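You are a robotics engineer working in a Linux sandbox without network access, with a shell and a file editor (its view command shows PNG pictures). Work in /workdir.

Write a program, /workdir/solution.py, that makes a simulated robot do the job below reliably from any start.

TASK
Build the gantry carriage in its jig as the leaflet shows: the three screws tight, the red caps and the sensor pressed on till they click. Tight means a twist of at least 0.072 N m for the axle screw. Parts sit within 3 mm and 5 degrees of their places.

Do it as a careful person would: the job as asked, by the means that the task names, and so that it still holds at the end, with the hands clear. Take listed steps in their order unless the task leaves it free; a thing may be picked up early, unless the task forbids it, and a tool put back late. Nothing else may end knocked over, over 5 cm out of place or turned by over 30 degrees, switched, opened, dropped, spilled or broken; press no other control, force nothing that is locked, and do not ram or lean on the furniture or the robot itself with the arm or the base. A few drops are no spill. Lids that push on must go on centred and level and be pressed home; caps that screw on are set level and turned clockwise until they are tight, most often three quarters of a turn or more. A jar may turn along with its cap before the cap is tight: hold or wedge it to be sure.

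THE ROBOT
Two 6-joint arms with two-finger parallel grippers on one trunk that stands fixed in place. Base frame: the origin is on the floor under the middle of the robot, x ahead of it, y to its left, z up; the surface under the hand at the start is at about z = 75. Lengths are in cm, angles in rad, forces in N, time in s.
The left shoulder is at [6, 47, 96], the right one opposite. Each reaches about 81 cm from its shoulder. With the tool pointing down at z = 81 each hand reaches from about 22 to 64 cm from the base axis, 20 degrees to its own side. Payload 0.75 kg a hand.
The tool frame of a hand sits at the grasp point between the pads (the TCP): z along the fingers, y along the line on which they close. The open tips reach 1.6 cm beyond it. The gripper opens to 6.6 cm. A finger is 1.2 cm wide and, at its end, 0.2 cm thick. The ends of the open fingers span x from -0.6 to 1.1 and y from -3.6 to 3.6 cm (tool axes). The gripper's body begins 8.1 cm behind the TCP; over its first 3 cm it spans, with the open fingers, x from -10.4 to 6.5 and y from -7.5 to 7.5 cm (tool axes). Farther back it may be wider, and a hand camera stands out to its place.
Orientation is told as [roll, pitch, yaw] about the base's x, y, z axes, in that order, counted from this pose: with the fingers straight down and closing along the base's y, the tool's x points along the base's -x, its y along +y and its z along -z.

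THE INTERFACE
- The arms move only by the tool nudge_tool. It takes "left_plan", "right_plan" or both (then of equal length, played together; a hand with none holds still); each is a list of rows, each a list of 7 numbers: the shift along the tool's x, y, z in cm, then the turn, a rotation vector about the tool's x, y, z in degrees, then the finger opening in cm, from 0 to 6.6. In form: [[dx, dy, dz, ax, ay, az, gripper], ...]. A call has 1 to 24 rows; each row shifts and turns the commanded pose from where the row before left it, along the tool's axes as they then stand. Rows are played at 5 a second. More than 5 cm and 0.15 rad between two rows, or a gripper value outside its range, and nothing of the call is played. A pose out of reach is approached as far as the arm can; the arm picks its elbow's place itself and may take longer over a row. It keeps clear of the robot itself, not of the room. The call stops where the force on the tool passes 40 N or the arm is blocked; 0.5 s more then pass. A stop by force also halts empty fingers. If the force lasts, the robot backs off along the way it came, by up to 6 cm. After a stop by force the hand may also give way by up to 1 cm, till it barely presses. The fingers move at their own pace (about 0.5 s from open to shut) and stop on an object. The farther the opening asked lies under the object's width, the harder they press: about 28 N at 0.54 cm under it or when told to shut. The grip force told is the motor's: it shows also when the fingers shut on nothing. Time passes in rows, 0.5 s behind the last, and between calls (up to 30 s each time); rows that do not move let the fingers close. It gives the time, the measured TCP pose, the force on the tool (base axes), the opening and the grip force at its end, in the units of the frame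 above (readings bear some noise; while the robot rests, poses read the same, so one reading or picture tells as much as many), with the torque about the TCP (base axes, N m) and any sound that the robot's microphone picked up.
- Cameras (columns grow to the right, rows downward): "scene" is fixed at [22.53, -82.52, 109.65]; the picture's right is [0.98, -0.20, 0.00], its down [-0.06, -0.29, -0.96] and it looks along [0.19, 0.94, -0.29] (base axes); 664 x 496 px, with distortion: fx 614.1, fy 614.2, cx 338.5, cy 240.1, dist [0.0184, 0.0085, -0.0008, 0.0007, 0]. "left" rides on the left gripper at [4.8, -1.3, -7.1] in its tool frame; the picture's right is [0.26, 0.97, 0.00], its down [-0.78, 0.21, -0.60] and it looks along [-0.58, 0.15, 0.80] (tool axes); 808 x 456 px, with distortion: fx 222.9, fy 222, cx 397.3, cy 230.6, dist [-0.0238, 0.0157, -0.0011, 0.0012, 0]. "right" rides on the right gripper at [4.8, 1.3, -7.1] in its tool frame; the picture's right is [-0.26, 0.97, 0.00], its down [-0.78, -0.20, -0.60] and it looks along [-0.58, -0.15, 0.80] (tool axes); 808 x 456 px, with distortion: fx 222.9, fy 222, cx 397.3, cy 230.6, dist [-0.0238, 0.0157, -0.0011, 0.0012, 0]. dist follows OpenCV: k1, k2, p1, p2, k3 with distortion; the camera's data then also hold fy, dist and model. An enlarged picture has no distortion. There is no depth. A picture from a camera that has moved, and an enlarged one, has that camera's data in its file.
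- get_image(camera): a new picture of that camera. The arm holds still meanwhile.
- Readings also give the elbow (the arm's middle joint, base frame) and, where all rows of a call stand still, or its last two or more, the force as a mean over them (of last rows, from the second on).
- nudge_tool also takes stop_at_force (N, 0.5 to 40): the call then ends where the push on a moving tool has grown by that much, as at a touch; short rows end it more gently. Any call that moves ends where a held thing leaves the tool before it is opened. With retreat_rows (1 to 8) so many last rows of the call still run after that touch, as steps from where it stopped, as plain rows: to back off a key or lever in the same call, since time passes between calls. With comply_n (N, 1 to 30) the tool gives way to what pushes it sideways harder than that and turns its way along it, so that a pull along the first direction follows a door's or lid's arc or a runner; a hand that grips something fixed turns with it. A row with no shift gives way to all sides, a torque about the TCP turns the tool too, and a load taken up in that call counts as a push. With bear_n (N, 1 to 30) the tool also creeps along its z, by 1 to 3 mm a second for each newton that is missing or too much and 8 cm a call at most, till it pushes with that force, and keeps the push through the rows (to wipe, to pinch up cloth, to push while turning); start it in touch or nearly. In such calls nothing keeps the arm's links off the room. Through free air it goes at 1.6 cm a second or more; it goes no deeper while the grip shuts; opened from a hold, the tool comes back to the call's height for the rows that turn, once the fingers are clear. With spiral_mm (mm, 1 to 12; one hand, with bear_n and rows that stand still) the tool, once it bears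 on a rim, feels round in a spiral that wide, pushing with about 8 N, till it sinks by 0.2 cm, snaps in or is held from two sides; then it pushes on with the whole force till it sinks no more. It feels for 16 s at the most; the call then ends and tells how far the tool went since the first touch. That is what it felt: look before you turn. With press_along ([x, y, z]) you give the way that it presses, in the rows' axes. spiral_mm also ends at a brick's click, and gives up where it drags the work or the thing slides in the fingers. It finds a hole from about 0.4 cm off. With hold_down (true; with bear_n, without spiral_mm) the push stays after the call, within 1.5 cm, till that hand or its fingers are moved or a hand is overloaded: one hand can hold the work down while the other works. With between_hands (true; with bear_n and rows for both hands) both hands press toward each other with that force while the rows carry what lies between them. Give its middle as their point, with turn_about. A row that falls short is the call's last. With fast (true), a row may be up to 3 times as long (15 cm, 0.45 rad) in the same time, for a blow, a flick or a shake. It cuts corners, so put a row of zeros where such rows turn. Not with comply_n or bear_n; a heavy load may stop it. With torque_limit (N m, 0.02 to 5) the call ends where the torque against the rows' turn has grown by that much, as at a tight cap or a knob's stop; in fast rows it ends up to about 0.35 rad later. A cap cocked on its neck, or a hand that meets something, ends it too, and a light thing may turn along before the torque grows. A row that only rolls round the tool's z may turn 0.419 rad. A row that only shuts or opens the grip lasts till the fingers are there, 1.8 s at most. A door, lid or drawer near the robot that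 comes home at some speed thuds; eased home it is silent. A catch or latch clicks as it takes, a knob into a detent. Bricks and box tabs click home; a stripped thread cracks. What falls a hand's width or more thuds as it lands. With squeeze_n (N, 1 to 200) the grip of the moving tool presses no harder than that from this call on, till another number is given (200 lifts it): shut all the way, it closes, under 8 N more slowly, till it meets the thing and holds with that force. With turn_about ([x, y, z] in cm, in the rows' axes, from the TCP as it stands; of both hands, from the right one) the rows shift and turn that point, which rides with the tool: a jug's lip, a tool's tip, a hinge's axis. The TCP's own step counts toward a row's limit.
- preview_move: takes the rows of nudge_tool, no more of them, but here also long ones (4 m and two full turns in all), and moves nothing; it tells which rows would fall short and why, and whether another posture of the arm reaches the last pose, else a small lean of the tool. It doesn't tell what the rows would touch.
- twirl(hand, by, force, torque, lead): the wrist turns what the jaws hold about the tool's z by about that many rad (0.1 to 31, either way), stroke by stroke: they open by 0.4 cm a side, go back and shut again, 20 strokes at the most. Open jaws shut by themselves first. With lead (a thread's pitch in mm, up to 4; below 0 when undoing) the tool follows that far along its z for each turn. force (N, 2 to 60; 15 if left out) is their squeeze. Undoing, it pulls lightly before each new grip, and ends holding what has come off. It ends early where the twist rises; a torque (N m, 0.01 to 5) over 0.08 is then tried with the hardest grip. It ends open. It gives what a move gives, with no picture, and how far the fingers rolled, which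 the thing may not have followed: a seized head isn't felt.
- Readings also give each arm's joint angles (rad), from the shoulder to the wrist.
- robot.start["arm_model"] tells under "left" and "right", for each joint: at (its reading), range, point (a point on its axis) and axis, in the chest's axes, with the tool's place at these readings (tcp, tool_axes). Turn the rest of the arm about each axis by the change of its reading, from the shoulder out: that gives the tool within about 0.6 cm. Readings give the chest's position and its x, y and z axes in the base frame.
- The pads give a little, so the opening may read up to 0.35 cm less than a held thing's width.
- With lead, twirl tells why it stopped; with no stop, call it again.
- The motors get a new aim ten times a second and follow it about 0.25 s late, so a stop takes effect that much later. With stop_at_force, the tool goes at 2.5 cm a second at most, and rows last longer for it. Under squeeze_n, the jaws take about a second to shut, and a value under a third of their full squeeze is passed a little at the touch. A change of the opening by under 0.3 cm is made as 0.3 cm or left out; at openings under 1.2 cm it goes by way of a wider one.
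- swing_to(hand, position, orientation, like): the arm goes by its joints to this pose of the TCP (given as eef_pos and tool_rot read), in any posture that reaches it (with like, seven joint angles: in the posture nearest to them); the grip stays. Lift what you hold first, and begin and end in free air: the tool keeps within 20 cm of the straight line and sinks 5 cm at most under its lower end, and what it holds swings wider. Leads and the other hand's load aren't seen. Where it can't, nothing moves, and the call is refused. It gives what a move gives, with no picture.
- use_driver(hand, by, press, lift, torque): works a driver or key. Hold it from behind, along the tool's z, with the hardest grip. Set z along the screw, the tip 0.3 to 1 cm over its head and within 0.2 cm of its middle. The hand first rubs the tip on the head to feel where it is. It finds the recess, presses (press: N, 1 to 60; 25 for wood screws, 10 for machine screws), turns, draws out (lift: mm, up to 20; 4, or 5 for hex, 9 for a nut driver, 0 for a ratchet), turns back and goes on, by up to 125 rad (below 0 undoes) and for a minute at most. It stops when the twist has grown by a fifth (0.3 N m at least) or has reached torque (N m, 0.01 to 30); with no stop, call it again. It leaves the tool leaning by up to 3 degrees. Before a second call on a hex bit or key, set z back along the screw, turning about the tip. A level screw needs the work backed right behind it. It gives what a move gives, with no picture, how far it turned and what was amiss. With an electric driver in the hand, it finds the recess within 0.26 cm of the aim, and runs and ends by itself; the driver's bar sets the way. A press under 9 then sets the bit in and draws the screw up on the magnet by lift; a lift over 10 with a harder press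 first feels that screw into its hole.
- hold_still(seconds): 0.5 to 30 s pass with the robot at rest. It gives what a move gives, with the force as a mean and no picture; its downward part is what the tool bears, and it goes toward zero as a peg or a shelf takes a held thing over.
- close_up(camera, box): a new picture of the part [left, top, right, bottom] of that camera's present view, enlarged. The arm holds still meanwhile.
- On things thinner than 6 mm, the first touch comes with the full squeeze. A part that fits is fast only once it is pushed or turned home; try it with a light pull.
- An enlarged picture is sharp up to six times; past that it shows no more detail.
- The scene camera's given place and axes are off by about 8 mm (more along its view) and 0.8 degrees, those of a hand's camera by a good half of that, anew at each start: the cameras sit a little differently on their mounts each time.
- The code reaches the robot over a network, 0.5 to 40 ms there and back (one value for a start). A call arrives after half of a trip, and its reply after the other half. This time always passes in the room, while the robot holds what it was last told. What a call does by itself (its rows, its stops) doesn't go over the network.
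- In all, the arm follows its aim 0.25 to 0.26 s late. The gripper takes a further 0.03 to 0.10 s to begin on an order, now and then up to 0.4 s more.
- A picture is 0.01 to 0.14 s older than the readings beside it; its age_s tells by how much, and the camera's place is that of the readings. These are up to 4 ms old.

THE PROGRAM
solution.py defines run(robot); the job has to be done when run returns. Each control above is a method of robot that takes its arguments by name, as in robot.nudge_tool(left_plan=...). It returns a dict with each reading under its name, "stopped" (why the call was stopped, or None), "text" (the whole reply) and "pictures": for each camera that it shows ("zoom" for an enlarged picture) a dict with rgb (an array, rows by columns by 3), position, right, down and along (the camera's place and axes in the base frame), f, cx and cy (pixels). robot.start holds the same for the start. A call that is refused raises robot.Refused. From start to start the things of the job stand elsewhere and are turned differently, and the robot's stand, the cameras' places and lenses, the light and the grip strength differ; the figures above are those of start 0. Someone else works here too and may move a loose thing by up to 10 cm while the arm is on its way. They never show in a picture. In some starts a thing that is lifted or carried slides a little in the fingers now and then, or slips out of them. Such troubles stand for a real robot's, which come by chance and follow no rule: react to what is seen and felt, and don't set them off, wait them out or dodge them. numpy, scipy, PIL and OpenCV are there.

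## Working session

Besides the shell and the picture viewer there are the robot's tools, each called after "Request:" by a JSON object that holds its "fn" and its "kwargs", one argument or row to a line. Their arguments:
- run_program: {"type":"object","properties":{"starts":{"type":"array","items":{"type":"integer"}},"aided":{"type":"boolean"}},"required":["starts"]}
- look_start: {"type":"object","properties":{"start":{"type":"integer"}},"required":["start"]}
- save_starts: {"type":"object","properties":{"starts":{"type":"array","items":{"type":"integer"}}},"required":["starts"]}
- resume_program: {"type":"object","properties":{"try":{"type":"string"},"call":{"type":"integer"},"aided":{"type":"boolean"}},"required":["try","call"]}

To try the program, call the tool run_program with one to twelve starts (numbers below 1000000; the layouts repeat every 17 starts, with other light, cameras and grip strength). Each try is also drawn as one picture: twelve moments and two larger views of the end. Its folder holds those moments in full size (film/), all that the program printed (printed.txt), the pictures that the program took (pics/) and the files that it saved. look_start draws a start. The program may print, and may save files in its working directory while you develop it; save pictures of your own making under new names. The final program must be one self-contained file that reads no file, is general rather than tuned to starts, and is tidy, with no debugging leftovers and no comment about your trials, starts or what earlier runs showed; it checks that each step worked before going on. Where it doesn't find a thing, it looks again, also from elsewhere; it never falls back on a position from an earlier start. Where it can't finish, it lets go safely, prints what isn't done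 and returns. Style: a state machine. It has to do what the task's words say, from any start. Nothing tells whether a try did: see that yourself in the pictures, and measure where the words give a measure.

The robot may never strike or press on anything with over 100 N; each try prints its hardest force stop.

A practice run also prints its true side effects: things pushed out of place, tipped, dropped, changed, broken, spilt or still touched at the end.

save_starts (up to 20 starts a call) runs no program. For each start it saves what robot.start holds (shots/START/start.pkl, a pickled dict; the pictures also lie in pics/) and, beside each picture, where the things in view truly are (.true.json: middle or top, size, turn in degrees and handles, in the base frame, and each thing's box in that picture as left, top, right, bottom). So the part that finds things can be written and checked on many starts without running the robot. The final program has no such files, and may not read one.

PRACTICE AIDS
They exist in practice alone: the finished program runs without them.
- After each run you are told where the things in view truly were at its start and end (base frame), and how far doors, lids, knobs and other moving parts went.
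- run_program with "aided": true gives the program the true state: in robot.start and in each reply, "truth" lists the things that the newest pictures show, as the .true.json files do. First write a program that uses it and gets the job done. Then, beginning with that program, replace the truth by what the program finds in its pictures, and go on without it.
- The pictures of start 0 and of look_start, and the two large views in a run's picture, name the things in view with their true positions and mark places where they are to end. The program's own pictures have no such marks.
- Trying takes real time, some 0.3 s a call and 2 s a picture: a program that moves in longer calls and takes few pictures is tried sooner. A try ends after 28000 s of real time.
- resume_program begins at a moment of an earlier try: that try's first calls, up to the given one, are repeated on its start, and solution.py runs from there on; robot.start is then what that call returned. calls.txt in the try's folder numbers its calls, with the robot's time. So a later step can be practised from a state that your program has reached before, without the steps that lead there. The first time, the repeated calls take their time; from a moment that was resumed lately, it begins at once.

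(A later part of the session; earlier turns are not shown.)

```bash
cd /workdir/dev; cat src/70_plan.py src/75_wrench.py src/80_survey.py src/85_steps.py
```

```text
# --------------------------------------------------------------------------------------- planning

GAP = 0.9  # how much wider than a part the fingers open
HOVER = 3.0
RELAY_COST = 6.0


@dataclass
class Move:
    """One carrying of a part: by which hand and grasp, from which pose to which."""
    hand: Hand
    part: Part
    grasp: Grasp
    source: np.ndarray
    target: np.ndarray
    final: bool
    cost: float


def grasp_costs(hand, relief, kind, pose, rise=HOVER, precise=False, tight=False):
    """What speaks against holding a part at this pose, for each of its symmetries and grasps."""
    tools = pose @ kind.symmetries[:, None] @ np.array([grasp.pose for grasp in kind.grasps])
    costs = np.full(tools.shape[:2], np.inf)
    widths = np.array([grasp.width for grasp in kind.grasps])
    for width in np.unique(widths):
        chosen = (widths == width) & (abs(tools[..., 2, 1]) < 0.52) & (tools[..., 2, 2] < -0.57)
        tool = tools[chosen]
        postures = hand.arm.solve(tool)
        cost = np.maximum(hand.arm.strain(postures), hand.arm.strain(hand.arm.solve(lifted(tool, rise))))
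        cost += 0.4 * (angle_between(tool[:, :3, 2], -UP) / deg(30)) ** 2 + 30 * tool[:, 2, 1] ** 2
        cost += np.clip(norm((origin(tool) - hand.arm.shoulder)[:, :2], axis=1) / 15 - 3.3, 0, None) ** 2
        sight = apply(tool, TIP) - origin(tool @ hand.nominal_mount)
        cost += (0.8 if precise else 0.2) * (angle_between(sight, -UP) / deg(30)) ** 2
        reached = np.isfinite(cost)
        if reached.any():
            room = relief.room(hand, postures[reached], gripper_cloud(hand, width + GAP, tight))
            cost[reached] += np.where(room < 0, np.inf, 3 * np.clip(1 - room / 1.1, 0, 1) ** 2)
        costs[chosen] = np.where(reached, cost, np.inf)
    return costs + [grasp.cost for grasp in kind.grasps]


def pressing_grasp(hands, relief, kind, seat):
    """The hand, the opening and the tool's pose in the part's frame with which to press a part into its seat."""
    opening = {CAP: 0.0, SENSOR: 1.7}.get(kind, 1.25)
    grasps = [grasp for lean in LEANS
              for grasp in pinches(2 * kind.middle, opening - GAP, 0, [lean], offsets=[-0.35 * np.sign(lean)])]
    costs = np.array([grasp_costs(hand, relief, replace(kind, grasps=grasps), lifted(seat, 0.2)) for hand in hands])
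    costs += np.abs(LEANS) / 8
    if not np.isfinite(costs.min()):
        raise Trouble(f'no hand has room to press the {kind.name}')
    h, symmetry, g = np.unravel_index(costs.argmin(), costs.shape)
    return hands[h], opening, kind.symmetries[symmetry] @ grasps[g].pose


def free_places(relief, kind, count=10):
    """Places on the bench, well apart, where there is room to set a part down."""
    places = lattice((26, 50), (-36, 36), (relief.level + 0.2,) * 2)[::2]
    merit = np.minimum(relief.distance(places) - kind.radius, 5) - 0.02 * abs(places[:, 1])
    merit[relief.distance(places) < kind.radius + 1.5] = -np.inf
    for _ in range(count):
        if np.isfinite(merit.max()):
            place = places[merit.argmax()]
            merit[norm(places - place, axis=1) < 7] = -np.inf
            yield place - 0.2 * UP


def picking_costs(hands, relief, part, kind, tight=False):
    """What speaks against picking a part with each hand, symmetry and grasp of a kind. Failed attitudes count too."""
    costs = np.array([grasp_costs(hand, relief, kind, part.pose, tight=tight) for hand in hands])
    tools = part.pose @ kind.symmetries[:, None] @ np.array([grasp.pose for grasp in kind.grasps])
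    return costs + sum(2.5 * np.exp(-3 * ((tools - failed)[..., :3, :3] ** 2).sum((2, 3))) for failed in part.failed_grasps)


def plan_move(hands, relief, part, seat, lead_in, relays):
    """The first move of the cheapest way to bring a part to its seat, if allowed by way of other places."""
    kind = part.kind

    def costs_at(pose, rise=HOVER, precise=False):
        return np.array([grasp_costs(hand, relief, kind, pose, rise, precise) for hand in hands])

    poses, costs, rest = [seat], [costs_at(seat, lead_in + 1.5, True)], np.zeros(1)
    if relays:
        for place, tip in itertools.product(free_places(relief, kind), kind.rests):
            for yaw in np.arange(0, 360, 30) if tip else np.arange(0, 360 / kind.folds, 20):
                poses.append(kind.lying(place, deg(yaw), tip))
                costs.append(costs_at(poses[-1]))
        rest = np.r_[0, np.full(len(poses) - 1, np.inf)]
    least = np.array(costs).min(2)
    for _ in range(2 * relays):
        onward = (least + rest[:, None, None]).min(0)
        rest[1:] = RELAY_COST + (least[1:] + onward).min((1, 2))
    picking = picking_costs(hands, relief, part, kind)
    totals = picking.min(1) + least + rest[:, None, None]
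    node, h, g = np.unravel_index(totals.argmin(), totals.shape)
    return Move(hands[h], part, kind.grasps[g], part.pose @ kind.symmetries[picking[h, :, g].argmin()],
                poses[node] @ kind.symmetries[costs[node][h, :, g].argmin()], node == 0, totals.min())


def rough_grasps(part):
    """Grasps across a part from all sides, with the fingertips just off the mat. Those that meet it squarely are best."""
    if part.kind is PLATE:
        return PLATE.grasps
    points, grasps = apply(part.pose, part.kind.shape.points), []
    offsets = 0.32 * np.array(list(itertools.product((-1, 0, 1), (-1, 0, 1), (0,))))
    for angle in deg(np.arange(0, 360, 15)):
        side = turn(2, heading(part.pose[:3, 1]) + angle)
        low, high = np.percentile(apply(invert(side), points), (0, 100), axis=0)
        width = np.ceil(5 * (high - low)[1] - 0.1) / 5
        tips = fingers(width + GAP, 0.02).points - TIP
        askew = 3 * np.sin(2 * angle) ** 2 + np.sin(angle) ** 2 if len(part.kind.tips) > 1 else 0
        for pitch, roll in itertools.product(deg(np.arange(-54, 55, 3)), (-1, 0, 1)):
            attitude = pointing(0, pitch, roll * min(0.4 / width, 0.2))
            place = np.r_[(low + high)[:2] / 2 + (0.25 * np.sin(pitch), 0), low[2] + 0.1 - (tips @ attitude[2, :3]).min()]
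            poses = invert(part.pose) @ side @ shift(place + offsets) @ attitude @ shift(-TIP)
            grasps += [Grasp(pose, width, askew + 4 * norm(offset), rough=True) for pose, offset in zip(poses, offsets)]
    return grasps


def plan_clearing(hands, relief, part):
    """The cheapest move that takes a part from an awkward place to one where it is easy to pick."""
    kind = replace(part.kind, folds=1, grasps=rough_grasps(part))
    picking = picking_costs(hands, relief, part, kind, tight=True)[:, 0]
    best = picking.min(0).argsort()[:20]
    kind.grasps, picking = [kind.grasps[g] for g in best], picking[:, best]
    moves = [Move(hands[0], part, kind.grasps[0], part.pose, part.pose, False, np.inf)]
    for place, yaw in itertools.product(free_places(relief, part.kind), deg(np.arange(0, 360, 30))):
        target = shift(place * (1, 1, 0)) @ turn(2, yaw) @ shift(part.middle * (-1, -1, 0)) @ part.pose
        totals = picking + [grasp_costs(hand, relief, kind, target, tight=True)[0] for hand in hands]
        if totals.min() < min(move.cost for move in moves):
            h, g = np.unravel_index(totals.argmin(), totals.shape)
            onward = min(grasp_costs(hand, relief, part.kind, target).min() for hand in hands)
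            moves.append(Move(hands[h], part, kind.grasps[g], part.pose, target, False, totals.min() + onward))
    return min(moves, key=lambda move: move.cost)


# --------------------------------------------------------------------------------- turning screws

TIGHT = 0.072  # N m
THREAD_PITCH, SCREW_TRAVEL, HEAD_HEIGHT = 0.08, 0.5, 0.48


class Wrench:
    """A hand that stands over a screw and turns it by rolling its wrist. Heights count from the top of the plate."""
    OPENING, ROLL_STEP = 1.6, 0.1
    AXIS = np.array([0.15, 0.0, TIP[2]])  # where the screw's axis passes between the fingertips

    def __init__(self, hands, relief, hole):
        """Takes the most upright stance over the hole that leaves room for long strokes."""
        stances = []
        for hand, lean in itertools.product(hands, deg(np.arange(0, 25, 1.5))):
            tool = moved_to(pointing(heading(hole - hand.arm.shoulder), lean), hole + 0.15 * UP) @ shift(-TIP[2] * UP)
            postures = np.tile(hand.arm.solve(tool), (55, 1))
            postures[:, 5] = hand.arm.sign * self.ROLL_STEP * np.arange(-27, 28)
            strain = hand.arm.strain(postures[27])
            if np.isfinite(strain + hand.arm.strain(hand.arm.solve(lifted(tool, 3.0)))):
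                runs, count = ndimage.label(relief.room(hand, postures, gripper_cloud(hand, self.OPENING), -0.1) > -0.3)
                stances += [(strain + 25 * lean + 60 / run.sum(), hand, postures[run])
                            for run in (runs == k for k in range(1, count + 1)) if run.sum() > 9]
        if not stances:
            raise Trouble('no hand has room to turn the screw')
        _, self.hand, postures = min(stances, key=lambda stance: stance[0])
        self.attitudes = moved_to(self.hand.arm.pose(postures), np.zeros(3))
        self.hole, self.drags = hole, []

    def tool(self, attitude, height, point=AXIS):
        return moved_to(attitude, self.hole + height * UP) @ shift(-point)

    def overlook(self, height, share):
        """A pose so high over the screw, at this share of a stroke."""
        return self.tool(self.attitudes[int(share * len(self.attitudes))], height)

    def wind_back(self, tool):
        """Rolls the free hand to where a stroke begins, and notes what its wrist's own friction takes."""
        hand = self.hand
        angle = hand.arm.sign * (hand.arm.solve(tool)[5] - hand.posture[5])
        if hand.spin(angle):
            hand.anchor(0.5)
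        elif abs(angle) > 0.2:
            self.drags.append(np.sign(angle) * hand.twist)

    def pinch_stroke(self, gap):
        """Turns the head, which is still so far from its seat, between the fingertips.

        Returns the angle, and whether the screw was felt to reach its seat.
        """
        hand, span = self.hand, self.ROLL_STEP * (len(self.attitudes) - 1)
        lowest = apply(self.attitudes, fingers(0.8, 0.02).points - self.AXIS)[..., 2].min()
        tool = self.tool(self.attitudes[0], max(gap - 0.15, 0) + 0.03 - lowest)
        hand.grip = self.OPENING
        self.wind_back(tool)
        hand.settle(lifted(tool, max(-hand.miss(tool, self.AXIS)[5] - 0.5, 0)), self.AXIS, 0.25, 1.0, tries=2, push=0)
        hand.settle(tool, self.AXIS, across=0.15, height=0.08, push=0)
        hand.set_fingers(0.0)
        print('    pinch gap %.2f' % gap, 10 * hand.miss(tool, self.AXIS)[3:], hand.opening, '%.1f' % span)  # DEV
        start, stopped = hand.joints[5], 'the head was missed'
        if 0.6 < hand.opening < 1.0:
            hand.bear(-1.5 * UP)
            stopped = hand.spin(span, **(dict(torque_limit=TIGHT / 2) if gap < 0.15 else {}))
        angle = abs(hand.joints[5] - start)
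        print('      twist %.2f angle %.1f' % (hand.twist, angle), hand.opening, 10 * (apply(hand.pose, self.AXIS) - apply(tool, self.AXIS)))  # DEV
        hand.grip = self.OPENING
        hand.rest()
        if stopped:
            hand.anchor(0.6)
        return angle, 'torque' in stopped

    def bearing_stroke(self):
        """Bears on the seated head with the ends of both fingers and turns them. Returns the twist that it took.

        The fingers stay a little apart, so that they rub on the rim of the head and keep out of its recess.
        """
        hand, point = self.hand, np.array([0.2, 0.0, TIP[2]])
        level = min(self.attitudes[3:-3], key=lambda attitude: abs(attitude[2, 1]))
        tool = self.tool(level @ turn(2, -0.25), HEAD_HEIGHT, point)
        hand.rise(max(hand.miss(tool, point)[5] + 0.8, 0.1))
        self.wind_back(tool)
        hand.grip = 0.55
        hand.follow([hand.arm.solve(lifted(tool, 0.8))], push=0)
        hand.settle(lifted(tool, 0.2), point, across=0.05, height=0.1, tries=8, push=0)
        hand.step_towards(lifted(tool, -0.05), point, push=2)
        hand.bear(23 * tool[:3, 2])
        before = hand.miss(tool, point)[3:]
        stopped = hand.spin(0.5, step=0.04, torque_limit=1.25 * TIGHT)
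        twist = 1.25 * TIGHT if 'torque' in stopped else hand.twist - np.mean(self.drags or 0.08)
        after = hand.miss(tool, point)[3:]
        print('    bearing twist %.3f drag %.3f' % (twist, np.mean(self.drags or 0.08)), 10 * before, 10 * after, hand.opening, hand.force)  # DEV
        hand.anchor()
        hand.anchor(0.9)
        on_head = max(abs(before[2]), abs(after[2])) < 0.25 and norm(after[:2]) < 0.35 and norm(after - before) < 0.2
        return twist if on_head else None


# ----------------------------------------------------------------------------------------- survey

SURVEY_HEIGHT = BENCH_TOP + 26
WORK_MIDDLE = np.array([42.0, 0.0, BENCH_TOP])
# A view is given by the swing of the lean away from the arm's line, that lean and the hand's spin, in degrees.
JIG_VIEWS = ((0, 20, 0), (30, 25, -70), (-30, 25, 70), (0, 35, 150))
BENCH_VIEWS = (((34, 38), (0, 0, 0)), ((58, 38), (0, 20, 0)), ((40, 26), (0, 10, 60)), ((30, 10), (0, 15, 0)),
               ((46, 6), (0, 20, 0)), ((58, 8), (0, 30, 0)), ((56, 22), (0, 30, -60)), ((68, 20), (0, 25, 90)),
               ((66, 36), (0, 12, 90)), ((64, -2), (0, 32, 90)), ((40, 24), (0, 0, 90)), ((26, 30), (0, 0, 90)))


def overlooking(hand, point, height, view):
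    """A posture at this height of the tool, with the point in the camera's free view."""
    swing, lean, spin = deg(view)
    attitude = pointing(heading(point - hand.arm.shoulder) + hand.side * swing, lean) @ turn(2, hand.side * spin)
    sight, eye = apply(attitude, [-0.12, 0, 1]), origin(attitude @ hand.mount())
    return hand.arm.solve(moved_to(attitude, point - eye - sight * (point[2] - height - eye[2]) / sight[2]))


def parked(hand):
    return hand.arm.solve(shift([29, 45 * hand.side, SURVEY_HEIGHT + 2]) @ pointing(0))


def glide(hand, posture):
    """Goes to a posture above everything on the bench and comes to rest; tells whether it is in reach."""
    if not np.isfinite(hand.arm.strain(posture)):
        return False
    hand.follow([posture])
    hand.rest()
    return True


def sight_fingers(hand, calibration):
    hand.set_fingers(4.0)
    picture = hand.zoom(apply(hand.pose, fingers(4.0, 2.5).points))
    match = picture.best_match(fingers(hand.opening), picture.tool @ shift(np.outer((-0.8, -0.4, 0, 0.4, 0.8), UP)),
                               spread(0.7, 0.4), slide=70, reach=20)
    if match.score > 0.85:
        calibration.add(picture, match, of_jig=False)


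def calibrate(hands):
    """Calibrates both hands and returns the jig's pose."""
    calibration = Calibration(hands)
    for hand in hands:
        hand.anchor(max(SURVEY_HEIGHT + 1 - origin(hand.pose)[2], 0))
        glide(hand, parked(hand))
    for hand in hands:
        for place, view in BENCH_VIEWS:
            sight_fingers(hand, calibration)
            if calibration.count(hand, of_jig=False):
                break
            glide(hand, overlooking(hand, np.r_[place[0], place[1] * hand.side, BENCH_TOP], SURVEY_HEIGHT, view))
        hand.grip = 0.0
        for attempt, view in enumerate(2 * JIG_VIEWS):
            middle = WORK_MIDDLE + [0, 4 * attempt * hand.side, 0] if calibration.jig is None else origin(calibration.jig)
            if glide(hand, overlooking(hand, middle, SURVEY_HEIGHT, view)):
                picture = hand.look() if calibration.jig is None else hand.zoom(middle + lathe([(13, 0), (13, 4)]))
                if match := spot_jig(picture, BENCH_TOP):
                    calibration.add(picture, match)
            if calibration.count(hand, of_jig=True) >= len(JIG_VIEWS):
                break
        glide(hand, parked(hand))
        if calibration.count(hand, of_jig=True) < 2 or not calibration.count(hand, of_jig=False):
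            raise Trouble(f'the {hand.name} hand could not be calibrated on the jig')
    calibration.solve()
    return calibration


def survey(hands, bench, offset=(0, 0)):
    for hand in hands:
        hand.grip = 0.0
        for place, view in BENCH_VIEWS:
            point = np.r_[np.add(place, offset) * (1, hand.side), bench.level]
            if glide(hand, overlooking(hand, point, SURVEY_HEIGHT, view)):
                bench.scan(hand)
        glide(hand, parked(hand))


# ---------------------------------------------------------------------------------------- leaflet

@dataclass
class Step:
    """A part to be put on the jig or on the plate, or a screw that is to be turned in there."""
    name: str
    kind: Kind
    place: np.ndarray
    lead_in: float = 0.0  # how far above its place the part engages
    on_plate: bool = False
    gap: float = None  # how far from its seat a screw is to be left; 0 for tight


def leaflet():
    posts = list(zip(('rear left', 'rear right', 'front'), POSTS))
    pins = list(zip(('left', 'right'), PINS))
    spacers = (ROUND_SPACER, ROUND_SPACER, HEX_SPACER)
    for layer, kinds, z in (('lower ', spacers, 1.4), ('', (WHEEL,) * 3, 2.4), ('upper ', spacers, 3.5)):
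        for (name, post), kind in zip(posts, kinds):
            yield Step(f'{layer}{kind.name} on the {name} post', kind, shift([*post, z]) @ turn(2, deg(30)), POST_TOP - z)
    yield Step(PLATE.name, PLATE, shift(POST_TOP * UP))
    # The screws are only started at first, so that the plate can still settle on the next.
    for name, post in posts:
        yield Step(f'{SCREW.name} in the {name} post', SCREW, shift([*post, 0]), PLATE_TOP, True)
        yield Step(f'starting the {name} screw', SCREW, shift([*post, 0]), PLATE_TOP, True, gap=0.35)
    for name, post in posts[::-1]:
        yield Step(f'tightening the {name} screw', SCREW, shift([*post, 0]), PLATE_TOP, True, gap=0.0)
    for name, pin in pins:
        yield Step(f'{IDLER.name} on the {name} pin', IDLER, shift([*pin, PIN_FOOT]), PIN_TOP - PIN_FOOT, True)
    yield Step(SENSOR.name, SENSOR, shift([*STUD, PLATE_TOP]), STUD_TOP - PLATE_TOP, True)
    for name, pin in pins:
        yield Step(f'{CAP.name} on the {name} pin', CAP, shift([*pin, 2.2]), PIN_TOP - 2.2, True)
```

```bash
cd /workdir/dev; sed -n 1,260p src/90_assembly.py
```

```text
# ---------------------------------------------------------------------------------- state machine

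class State(Enum):
    PREPARE = auto()
    NEXT_STEP = auto()
    SEARCH = auto()
    PLAN = auto()
    APPROACH = auto()
    PICK = auto()
    SET_DOWN = auto()
    FIT = auto()
    PRESS = auto()
    INSPECT = auto()
    LAY_PLATE = auto()
    INSPECT_PLATE = auto()
    SHIFT_PLATE = auto()
    TAKE_STANCE = auto()
    RUN_DOWN = auto()
    TIGHTEN = auto()
    STEP_DONE = auto()
    RECOVER = auto()
    FINISH = auto()
    DONE = auto()


class Assembly:
    """Each state has a method of its name, which does its work, checks it and returns the next state."""
    # How often a state may be entered for one step of the leaflet before the job is given up.
    PATIENCE = {State.PREPARE: 3, State.SEARCH: 4, State.PLAN: 25, State.PRESS: 5, State.SHIFT_PLATE: 5,
                State.RUN_DOWN: 12, State.RECOVER: 12}

    def __init__(self, robot):
        self.robot = robot
        self.hands = [Hand(robot, 'left'), Hand(robot, 'right')]
        self.steps = list(leaflet())
        self.state, self.visits = State.PREPARE, Counter()
        self.step, self.hand = self.steps[0], self.hands[0]
        self.bench = self.move = self.part = self.wrench = self.plate = None
        self.in_hand = None  # the held part's pose in the tool frame
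        self.gap = None  # how far the present screw is from its seat

    def advance(self):
        self.visits[self.state] += 1
        if self.visits[self.state] > self.PATIENCE.get(self.state, np.inf):
            self.state = State.FINISH
        try:
            self.state = getattr(self, self.state.name.lower())()
        except (Trouble, self.robot.Refused) as trouble:
            print(f'{self.step.name}: {trouble}')
            self.state = State.DONE if self.state is State.FINISH else State.RECOVER

    # .................................................................................... moving

    @property
    def support(self):
        """The shape and pose of what the present step's part goes onto."""
        if self.step.on_plate:
            return PLATE_SHAPE, next(part.pose for part in self.bench.parts if part.kind is PLATE and part.fitted)
        return JIG, self.bench.jig

    def travel(self, hand, posture):
        """Takes a hand to a posture, with the other one out of its way."""
        for other in self.hands:
            if other is not hand and abs(other.posture - parked(other)).max() > 0.1:
                self.go(other, parked(other))
        self.go(hand, posture)

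    def go(self, hand, posture):
        held = self.part if self.in_hand is not None and hand is self.hand else None
        surface = gripper_cloud(hand, max(hand.grip, hand.opening))
        if held:
            points = held.kind.shape.points
            surface = np.vstack([surface, cloud(apply(self.in_hand, points[::1 + len(points) // 60]), 0.3, 0.3)])
        relief = Relief(self.bench, held)
        if not np.isfinite(posture).all() or relief.room(hand, posture[None], surface) < -0.3:
            raise Trouble(f'the {hand.name} hand cannot get there')
        way, stride = relief.route(hand, posture, surface)
        print('      way', origin(hand.arm.pose(way)).round().tolist(), stride)  # DEV
        hand.follow(way, stride=stride)
        hand.rest()

    def holds_part(self):
        return self.in_hand is not None and -0.45 < self.hand.opening - self.move.grasp.width < 0.3

    def grip_part(self, pose):
        """Shuts the fingers on the part, which lies at this pose."""
        hand, grasp = self.hand, self.move.grasp
        hand.set_fingers(0.0)
        print('    gripped', hand.opening, 10 * hand.miss(pose @ grasp.pose, TIP)[3:])  # DEV
        if not -0.45 < hand.opening - grasp.width < 0.15:
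            raise Trouble(f'the {self.part.kind.name} was not gripped')
        in_hand = invert(hand.pose) @ pose
        self.in_hand = shift([0, -apply(in_hand, apply(grasp.pose, TIP))[1], 0]) @ in_hand

    def let_go(self):
        self.part.pose = self.hand.pose @ self.in_hand
        self.hand.set_fingers(self.move.grasp.width + GAP)
        self.in_hand = None

    # ................................................................................... looking

    def sight(self, picture, shape, pose):
        """Where the jig or the plate, which is thought to be at this pose, shows in a picture."""
        if self.in_hand is not None:
            self.part.pose = self.hand.pose @ self.in_hand
        options = dict(sigma=spread(0.5, 0.6), screens=self.bench.screens(picture, shape), reach=6)
        match = picture.match(shape, pose, slide=12, **options)
        if match.score < 0.8:
            guesses = [match.pose, *shift(np.vstack([circle(0.35, 0, corners=6), circle(0.7, 0, corners=8)])) @ pose]
            match = picture.best_match(shape, guesses, **options)
        print('    support %.2f' % match.score, 10 * origin(invert(pose) @ match.pose), np.degrees(to_twist(invert(pose) @ match.pose)[:3]))  # DEV
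        if match.score < 0.6:
            raise Trouble('the carriage cannot be made out')
        return match.pose

    def sight_support(self):
        return self.sight(self.hand.look(), *self.support)

    def pictures_past_plate(self, tool):
        """Pictures from either side of a tool pose, from which the plate hides the jig."""
        for side in (-11, 11):
            for reach in (1, 0.7):
                try:
                    self.travel(self.hand, self.hand.arm.solve(tool @ shift([0, reach * side, 0])))
                except Trouble:
                    continue
                yield self.hand.look()
                break

    def sight_part(self):
        """Looks closely at the part to be picked; tells whether it lies as the move assumes."""
        part, kind = self.part, self.part.kind
        picture = self.hand.zoom(part.middle + lathe([(kind.radius + 0.8, z) for z in (-0.8, 0.8)]))
        match = self.bench.locate(picture, kind, [part.pose], 1.0, part)
        print('    located %.2f' % match.score, 10 * (origin(match.pose) - origin(part.pose)))  # DEV
        if len(kind.tips) > 1 and match.score < 0.9:
            place = np.r_[apply(match.pose, kind.middle)[:2], self.bench.level]
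            other = self.bench.locate(picture, kind, kind.guesses(place, 0), 0.5, part)
            if other.score > match.score + 0.04 and angle_between(other.pose[:3, 2], part.pose[:3, 2]) > deg(20):
                print('    lies otherwise %.2f %.2f' % (other.score, match.score))  # DEV
                part.pose = other.pose
                return False
        if match.score < kind.least_score - 0.07:
            self.bench.parts.remove(part)
            self.bench.scan(self.hand)
            return False
        self.move.source, part.pose = match.pose @ invert(part.pose) @ self.move.source, match.pose
        return True

    def sight_held(self, fresh=False):
        """Measures how the part sits between the fingers. An earlier measure stands unless the part has slid."""
        hand, kind = self.hand, self.part.kind
        if not self.holds_part():
            raise Trouble(f'the {kind.name} has slipped out of the fingers')
        picture = hand.zoom(apply(hand.pose @ self.in_hand, kind.middle + 1.6 * (kind.shape.points - kind.middle)))
        pivot, scale = picture.tool @ shift(apply(self.in_hand @ self.move.grasp.pose, TIP)), picture.focal[0] / 10
        options = dict(screens=picture.screens(0.08), pivot=pivot, reach=int(0.07 * scale) + 3)
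        crosswise = np.cross(self.in_hand[:3, 2], [0, 1, 0])
        sways, offsets = ((0, -10, 10), (0, -0.1, 0.1)) if kind is SCREW else ((0,), (0,))
        guesses = [pivot @ from_twist(np.r_[deg(sway * crosswise + [0, pitch, 0]), offset, 0, 0]) @ invert(pivot)
                   @ picture.tool @ self.in_hand for pitch in (0, -10, 10) for sway in sways for offset in offsets]
        play = 6 if kind is SCREW else 1
        match = max((picture.best_match(kind.close_shape, guesses[::every], spread((play, 6, play), (0.2, 0.04, 0.08)),
                                        slide=int(slide * scale), **options) for slide, every in ((0, 1), (0.35, len(offsets)))),
                    key=lambda match: match.score)
        print('    held %.2f' % match.score, 10 * (origin(invert(picture.tool) @ match.pose) - origin(self.in_hand)), np.degrees(to_twist(invert(picture.tool) @ match.pose @ invert(self.in_hand))[:3]))  # DEV
        if not fresh:
            unmoved = picture.match(kind.close_shape, guesses[0], spread(0.1, 0.005), **options)
            print('    unmoved %.2f' % unmoved.score)  # DEV
            if unmoved.score > max(match.score - 0.12, 0.45):
                return
        if match.score < 0.5:
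            raise Trouble(f'the {kind.name} does not sit between the fingers')
        self.in_hand = invert(picture.tool) @ match.pose

    def sight_head(self):
        """How far the screw has still to go down, or None if it does not show."""
        start = self.plate @ self.step.place
        picture = self.hand.zoom(apply(start, lathe([(1.0, 0.3), (1.0, 1.8)])))
        match = picture.best_match(SCREW_SHAPE, lifted(start, -np.linspace(0, SCREW_TRAVEL, 4)), spread(1, (0.08, 0.08, 0.2)),
                                   screens=picture.screens() + [(PLATE_SHAPE, self.plate, 0)], reach=8, slide=10)
        print('    head %.2f' % match.score, origin(invert(start) @ match.pose))  # DEV
        return SCREW_TRAVEL + origin(invert(start) @ match.pose)[2] if match.score > 0.6 else None

    # .................................................................................... states

    def prepare(self):
        self.bench = None
        bench = Bench(calibrate(self.hands).jig)
        survey(self.hands, bench)
        self.bench = bench
        print('parts', [len(self.bench.loose(kind)) for kind in KINDS])  # DEV
        return State.NEXT_STEP

    def next_step(self):
        if not self.steps:
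            return State.FINISH
        self.step, self.move = self.steps[0], None
        return State.PLAN if self.step.gap is None else State.TAKE_STANCE

    def search(self):
        """Surveys the bench again, each time from other places."""
        for hand in self.hands:
            self.go(hand, parked(hand))
        count = self.visits[State.SEARCH]
        if count == 3:
            self.bench.parts = [part for part in self.bench.parts if part.fitted]
        survey(self.hands, self.bench, 4 * np.array([np.cos(2.4 * count), np.sin(2.4 * count)]))
        return State.PLAN

    def plan(self):
        seat = self.support[1] @ self.step.place
        for relays in (False, True):
            moves = [plan_move(self.hands, Relief(self.bench, part), part, seat, self.step.lead_in, relays)
                     for part in self.bench.loose(self.step.kind)]
            self.move = min(moves, key=lambda move: move.cost, default=None)
            if moves and self.move.cost < (np.inf if relays else RELAY_COST + 2):
                self.hand, self.part = self.move.hand, self.move.part
                print('    move', self.hand.name, self.move.final, '%.1f' % self.move.cost, origin(self.move.source), origin(self.move.target), 'tilts', [round(np.degrees(angle_between((p @ self.move.grasp.pose)[:3, 2], -UP))) for p in (self.move.source, self.move.target)])  # DEV
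                return State.APPROACH
        print('    no move for', [part.middle for part in self.bench.loose(self.step.kind)])  # DEV
        self.move = None
        return State.SEARCH

    def approach(self):
        hand, move = self.hand, self.move
        hand.grip = move.grasp.width + GAP
        self.travel(hand, hand.arm.solve(lifted(move.source @ move.grasp.pose, HOVER)))
        planned = self.part.pose
        self.bench.scan(hand)
        move.source = self.part.pose @ invert(planned) @ move.source
        return State.PICK if self.part in self.bench.parts and self.sight_part() else State.PLAN

    def pick(self):
        hand, move = self.hand, self.move
        hand.settle(lifted(move.source @ move.grasp.pose, 1.3), across=0.2, height=0.3)
        if self.part.kind is SCREW:
            hand.rest()
            if not self.sight_part():
                return State.PLAN
        tool = move.source @ move.grasp.pose
        hand.step_towards(lifted(tool, 0.5))
        if self.part.kind is SCREW:
            # It lies so low that the fingertips have to graze the mat.
            spare = apply(tool, fingers(0, 0.3).points)[:, 2].min() - apply(move.source, SCREW_SHAPE.points)[:, 2].min()
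            hand.settle(lifted(tool, 0.3 - spare), across=0.12, height=0.25, tries=3)
            tool = lifted(tool, -spare)
            hand.step_towards(lifted(tool, -0.15), push=0)
        hand.settle(tool, across=0.15 if self.part.kind is SCREW else 0.1, height=0.1, tries=4, push=0)
        self.grip_part(move.source)
        hand.rise(HOVER)
        hand.rest()
        self.sight_held(fresh=True)
        return State.SET_DOWN if not move.final else State.LAY_PLATE if self.part.kind is PLATE else State.FIT

    def set_down(self):
        hand, part, tool = self.hand, self.part, self.move.target @ invert(self.in_hand)
        self.travel(hand, hand.arm.solve(lifted(tool, HOVER)))
        with suppress(Trouble):
            self.sight_held()
```

```bash
cd /workdir/dev; sed -n 260,500p src/90_assembly.py; cat rs; cat build.py; cat ed.py
```

```text
            self.sight_held()
        tool = self.move.target @ invert(self.in_hand)
        for rise in (1.5, 0.6, 0.2, -0.1):
            hand.step_towards(lifted(tool, rise), push=0)
        self.let_go()
        hand.rise(HOVER)
        if angle_between(part.pose[:3, 2], UP) < deg(35):
            part.pose = part.kind.lying(np.r_[part.middle[:2], self.bench.level], heading(part.pose[:3, 1]) - np.pi / 2, 0)
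        return State.PLAN

    def feel_in(self, tool):
        """Lowers the held part onto its post or into its hole until the tool is at this pose; tells whether it went."""
        hand, point, lead_in = self.hand, origin(self.in_hand), self.step.lead_in
        hand.settle(lifted(tool, lead_in + 0.25), point, across=0.12, height=0.12, tries=3)
        for depth in (0.45, 1.0):
            if depth < lead_in and hand.wobble_towards(lifted(tool, lead_in - depth), point, 0.1) > depth / 2:
                return False
        if self.part.kind.clicks:
            hand.wobble_towards(tool, point, 0.05)
            return True
        return any(hand.wobble_towards(lifted(tool, -0.2), point, radius) < 0.45 for radius in (0.05, 0.12, 0.2))

    def fit(self):
        hand, kind, lead_in = self.hand, self.part.kind, self.step.lead_in
        place = invert(self.support[1]) @ self.move.target
        self.travel(hand, hand.arm.solve(lifted(self.move.target @ invert(self.in_hand), lead_in + 1.5)))
        hand.clicks = 0
        for attempt in range(12):
            self.sight_held()
            aside = 0.05 * np.sqrt(max(attempt - 2, 0)) * np.array([np.cos(2.4 * attempt), np.sin(2.4 * attempt), 0])
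            tool = shift(aside) @ self.sight_support() @ place @ invert(self.in_hand)
            if self.feel_in(tool):
                print('    attempts', attempt + 1, 'stays above', -10 * hand.miss(tool, origin(self.in_hand))[5])  # DEV
                self.let_go()
                self.part.pose, self.part.fitted = self.move.target, True
                hand.rise(lead_in + 1.5)
                return State.PRESS if kind.clicks else State.INSPECT
            hand.rise(hand.miss(tool, origin(self.in_hand))[5] + lead_in + 0.8)
            hand.rest()
        raise Trouble(f'the {kind.name} does not go on')

    def press(self):
        """Presses the part home from above, harder and harder until it clicks."""
        kind = self.part.kind
        heard = self.hand.clicks
        hand, opening, grasp = pressing_grasp(self.hands, Relief(self.bench, self.part), kind, self.part.pose)
        self.hand, hand.grip, hand.clicks = hand, opening, heard
        place = invert(self.support[1]) @ self.part.pose @ grasp
        self.travel(hand, hand.arm.solve(lifted(self.part.pose @ grasp, self.step.lead_in + 1.5)))
        tool = self.sight_support() @ place
        hand.settle(lifted(tool, self.step.lead_in + 0.2), across=0.08, height=0.15)
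        hand.step_towards(lifted(tool, self.step.lead_in / 2), push=0)
        hand.step_towards(tool, push=2)
        with suppress(Trouble):
            for push in (10, 16, 21, 25, 28, 31) if kind.clicks else (4, 8):
                heard = hand.clicks
                hand.bear(-push * UP, rows=3)
                print('    push', hand.name, push, 10 * hand.miss(tool, TIP)[3:], hand.force, hand.clicks)  # DEV
                if heard:
                    break
        hand.anchor()
        hand.rise(self.step.lead_in + 1.5)
        hand.grip = 3.5
        return State.INSPECT

    def inspect(self):
        """Sees that the part sits in its place."""
        hand, kind = self.hand, self.part.kind
        hand.rest()
        if kind is SCREW:
            return State.STEP_DONE
        seat = self.sight_support() @ self.step.place
        picture = hand.zoom(apply(seat, kind.middle + 1.5 * (kind.shape.points - kind.middle)))
        match = picture.best_match(kind.shape, lifted(seat, np.array([0, 0.5])), spread((1, 1, 5), (0.1, 0.1, 0.5)),
                                   screens=picture.screens(), reach=14)
        print('    inspected %.2f' % match.score, 10 * origin(invert(seat) @ match.pose), np.degrees(to_twist(invert(seat) @ match.pose)[:3]), hand.clicks)  # DEV
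        if kind.clicks and hand.clicks:
            return State.STEP_DONE
        if match.score < 0.4:
            self.bench.parts.remove(self.part)
            raise Trouble(f'the {kind.name} is not in its place')
        return State.PRESS if kind.clicks or origin(invert(seat) @ match.pose)[2] > 0.4 else State.STEP_DONE

    def lower_plate(self, jig):
        hand, point = self.hand, origin(self.in_hand)
        tool = jig @ self.step.place @ invert(self.in_hand)
        hand.settle(lifted(tool, 0.25), point, across=0.05, height=0.15, tries=6)
        hand.step_towards(lifted(tool, -0.05), point, push=1)
        hand.settle(tool, point, across=0.04, height=0.2, tries=4, push=1)
        print('    laid', 10 * hand.miss(tool, point)[3:], np.degrees(hand.miss(tool, point)[:3]))  # DEV
        self.let_go()
        self.part.pose, self.part.fitted = self.move.target, True
        hand.rise(HOVER)
        return State.INSPECT_PLATE

    def lay_plate(self):
        hand, jig = self.hand, self.bench.jig
        hover = lifted(self.move.target @ invert(self.in_hand), 1.5)
        sightings = [to_twist(invert(jig) @ self.sight(picture, JIG, jig)) for picture in self.pictures_past_plate(hover)]
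        self.travel(hand, hand.arm.solve(hover))
        self.sight_held()
        return self.lower_plate(jig @ from_twist(np.mean(sightings or [np.zeros(6)], 0)))

    def inspect_plate(self):
        """Sees that the holes of the plate lie over the posts."""
        place, offsets = self.step.place, []
        for picture in self.pictures_past_plate(lifted(self.move.target @ self.move.grasp.pose, HOVER)):
            seat = self.sight(picture, JIG, self.bench.jig) @ place
            match = picture.match(PLATE_SHAPE, seat, spread((0.1, 0.1, 3), (0.4, 0.4, 0.03)), picture.screens(), slide=10, reach=6)
            print('    plate %.2f' % match.score, 10 * origin(invert(seat) @ match.pose), np.degrees(to_twist(invert(seat) @ match.pose)[:3]))  # DEV
            if match.score > 0.6:
                offsets.append(to_twist(invert(seat) @ match.pose) * [0, 0, 1, 1, 1, 0])
        if not offsets:
            raise Trouble('the plate cannot be seen on the posts')
        offset, holes = from_twist(np.mean(offsets, 0)), np.c_[POSTS, np.zeros(3)]
        self.part.pose = self.bench.jig @ place @ offset
        worst = norm(apply(offset, holes) - holes, axis=1).max()
        print('    worst hole %.2f' % worst)  # DEV
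        return State.SHIFT_PLATE if worst > 0.09 + 0.025 * self.visits[State.SHIFT_PLATE] else State.STEP_DONE

    def shift_plate(self):
        """Takes the plate once more and moves it by what it is off."""
        hand, grasp = self.hand, self.move.grasp.pose
        self.travel(hand, hand.arm.solve(lifted(self.part.pose @ grasp, HOVER)))
        plate = self.sight(hand.look(), PLATE_SHAPE, self.part.pose)
        jig = plate @ invert(self.part.pose) @ self.bench.jig
        hand.settle(lifted(plate @ grasp, 1.0), across=0.15, height=0.3, tries=3)
        hand.settle(plate @ grasp, across=0.05, height=0.15, push=0)
        self.grip_part(plate)
        self.part.fitted = False
        hand.rise(0.5)
        hand.rest()
        self.sight_held(fresh=True)
        return self.lower_plate(jig)

    def take_stance(self):
        hole = origin(self.step.place) + PLATE_TOP * UP
        self.part = min((part for part in self.bench.parts if part.fitted and part.kind is SCREW),
                        key=lambda part: norm(part.middle - apply(self.support[1], hole)))
        self.wrench = Wrench(self.hands, Relief(self.bench, self.part), apply(self.support[1], hole))
        hand = self.hand = self.wrench.hand
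        print('    stance', hand.name, len(self.wrench.attitudes), np.degrees(angle_between(self.wrench.attitudes[0, :3, 2], -UP)))  # DEV
        hand.grip = 2.6
        for share in (0.5, 0.25, 0.75):
            self.travel(hand, hand.arm.solve(self.wrench.overlook(3.0, share)))
            self.plate = self.sight_support()
            self.gap = self.sight_head()
            if self.gap is not None:
                self.wrench.hole = apply(self.plate, hole)
                hand.grip = Wrench.OPENING
                hand.settle(self.wrench.overlook(1.3, share), Wrench.AXIS, across=0.15, height=0.2, tries=3)
                return State.RUN_DOWN
        self.bench.parts.remove(self.part)
        self.steps.insert(0, replace(self.step, name=f'{self.step.name}, which is to be put in again', gap=None))
        raise Trouble('the screw is not in its hole')

    def run_down(self):
        """Turns the screw in as far as the step asks, and sees that it sinks."""
        idle, lowest = 0.0, self.gap
        while idle < 4:
            angle, seated = self.wrench.pinch_stroke(max(self.gap, 0))
            self.gap -= THREAD_PITCH * angle / 2 / np.pi
            seen = self.sight_head()
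            self.gap = self.gap if seen is None else (self.gap + seen) / 2
            if self.step.gap > 0 and self.gap < self.step.gap + 0.03:
                return State.STEP_DONE
            if seated or (self.gap < 0.08 and idle > 1):
                return State.TIGHTEN
            idle += max(angle / 2 / np.pi, 0.4)
            if self.gap < lowest - THREAD_PITCH / 2:
                idle, lowest = 0.0, self.gap
        raise Trouble('the screw does not go in')

    def tighten(self):
        """Gives the screw its last twist, until two strokes have found it tight."""
        tight = 0
        for _ in range(6):
            twist = self.wrench.bearing_stroke()
            if twist is None:
                continue
            if twist < TIGHT / 2 and not tight:
                return State.RUN_DOWN
            tight += twist > 1.15 * TIGHT
            if tight == 2:
                return State.STEP_DONE
        raise Trouble('the screw does not get tight')

    def step_done(self):
        if self.step.gap is not None:
            self.hand.rise(2.0)
        self.steps.pop(0)
        self.visits.clear()
        return State.NEXT_STEP

    def recover(self):
        """Frees the hand after trouble, so that the step can be taken up again."""
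        hand, move = self.hand, self.move
        if self.bench is None:
            return State.PREPARE
        if move:
            move.part.failed_grasps.append(move.source @ move.grasp.pose)
        if self.holds_part():
            hand.rise(1.0)
            move.target, move.final = move.source, False
            return State.SET_DOWN
        if self.in_hand is not None:
            self.bench.parts.remove(self.part)
            self.in_hand = None
        hand.set_fingers(min(max(hand.grip, hand.opening + GAP), Hand.OPEN))
        hand.anchor()
        hand.rise(HOVER)
        hand.rest()
        self.bench.scan(hand)
        if move and move.part.fitted and move.part in self.bench.parts:
            return State.INSPECT_PLATE if move.part.kind is PLATE else State.INSPECT
        return State.NEXT_STEP

    def finish(self):
        """Lets go of what is still held, as low as it can be lowered, and takes the hands away."""
        hand = self.hand
        if self.in_hand is not None:
            with suppress(Trouble):
                self.travel(hand, hand.arm.solve(lifted(self.move.source @ invert(self.in_hand), 1.0)))
            with suppress(Trouble):
                hand.lower_to_touch(origin(hand.pose @ self.in_hand)[2] - self.bench.level)
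            self.let_go()
        if hand.opening < 1.2:
            hand.set_fingers(1.6)
        for hand in self.hands if self.bench else ():
            hand.rise(HOVER)
            self.go(hand, parked(hand))
        return State.DONE


def run(robot):
    assembly = Assembly(robot)
    while assembly.state is not State.DONE:
        assembly.advance()
    print('Not done: ' + '; '.join(step.name for step in assembly.steps) if assembly.steps else 'The carriage is built.')
#!/bin/bash
# rs RUN CALL 'until-expression' 'statement run first'
cd /workdir; python3 dev/build.py
if [ "$1" = 0 ]; then R=None; else R="('$1',$2)"; fi
cat > solution.py <<EOT
import sys; sys.path.insert(0,'/workdir/dev')
from dbg import *
def pre(A): ${4:-pass}
def run(robot): drive(robot,$R,until=lambda A:${3:-False},pre=pre)
EOT
import glob,sys
s=''.join(open(f).read() for f in sorted(glob.glob('/workdir/dev/src/*.py'))).rstrip()+'\n'
open('/workdir/dev/sol.py','w').write(s)
if 'final' in sys.argv:
    open('/workdir/solution.py','w').write(''.join(l for l in s.splitlines(True) if not l.rstrip().endswith('# DEV')))
# tiny patch helper: ed('20', old, new)
import glob
def ed(n,old,new,count=1):
    p=glob.glob(f'/workdir/dev/src/{n}*.py')[0]; s=open(p).read()
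    assert old in s,('NOT FOUND',n,old[:70])
    open(p,'w').write(s.replace(old,new,count) if count else s.replace(old,new))
def cut(n,start,end,new):
    p=glob.glob(f'/workdir/dev/src/{n}*.py')[0]; s=open(p).read()
    a=s.index(start); b=s.index(end,a+1) if end else len(s)
    open(p,'w').write(s[:a]+new+s[b:])
```

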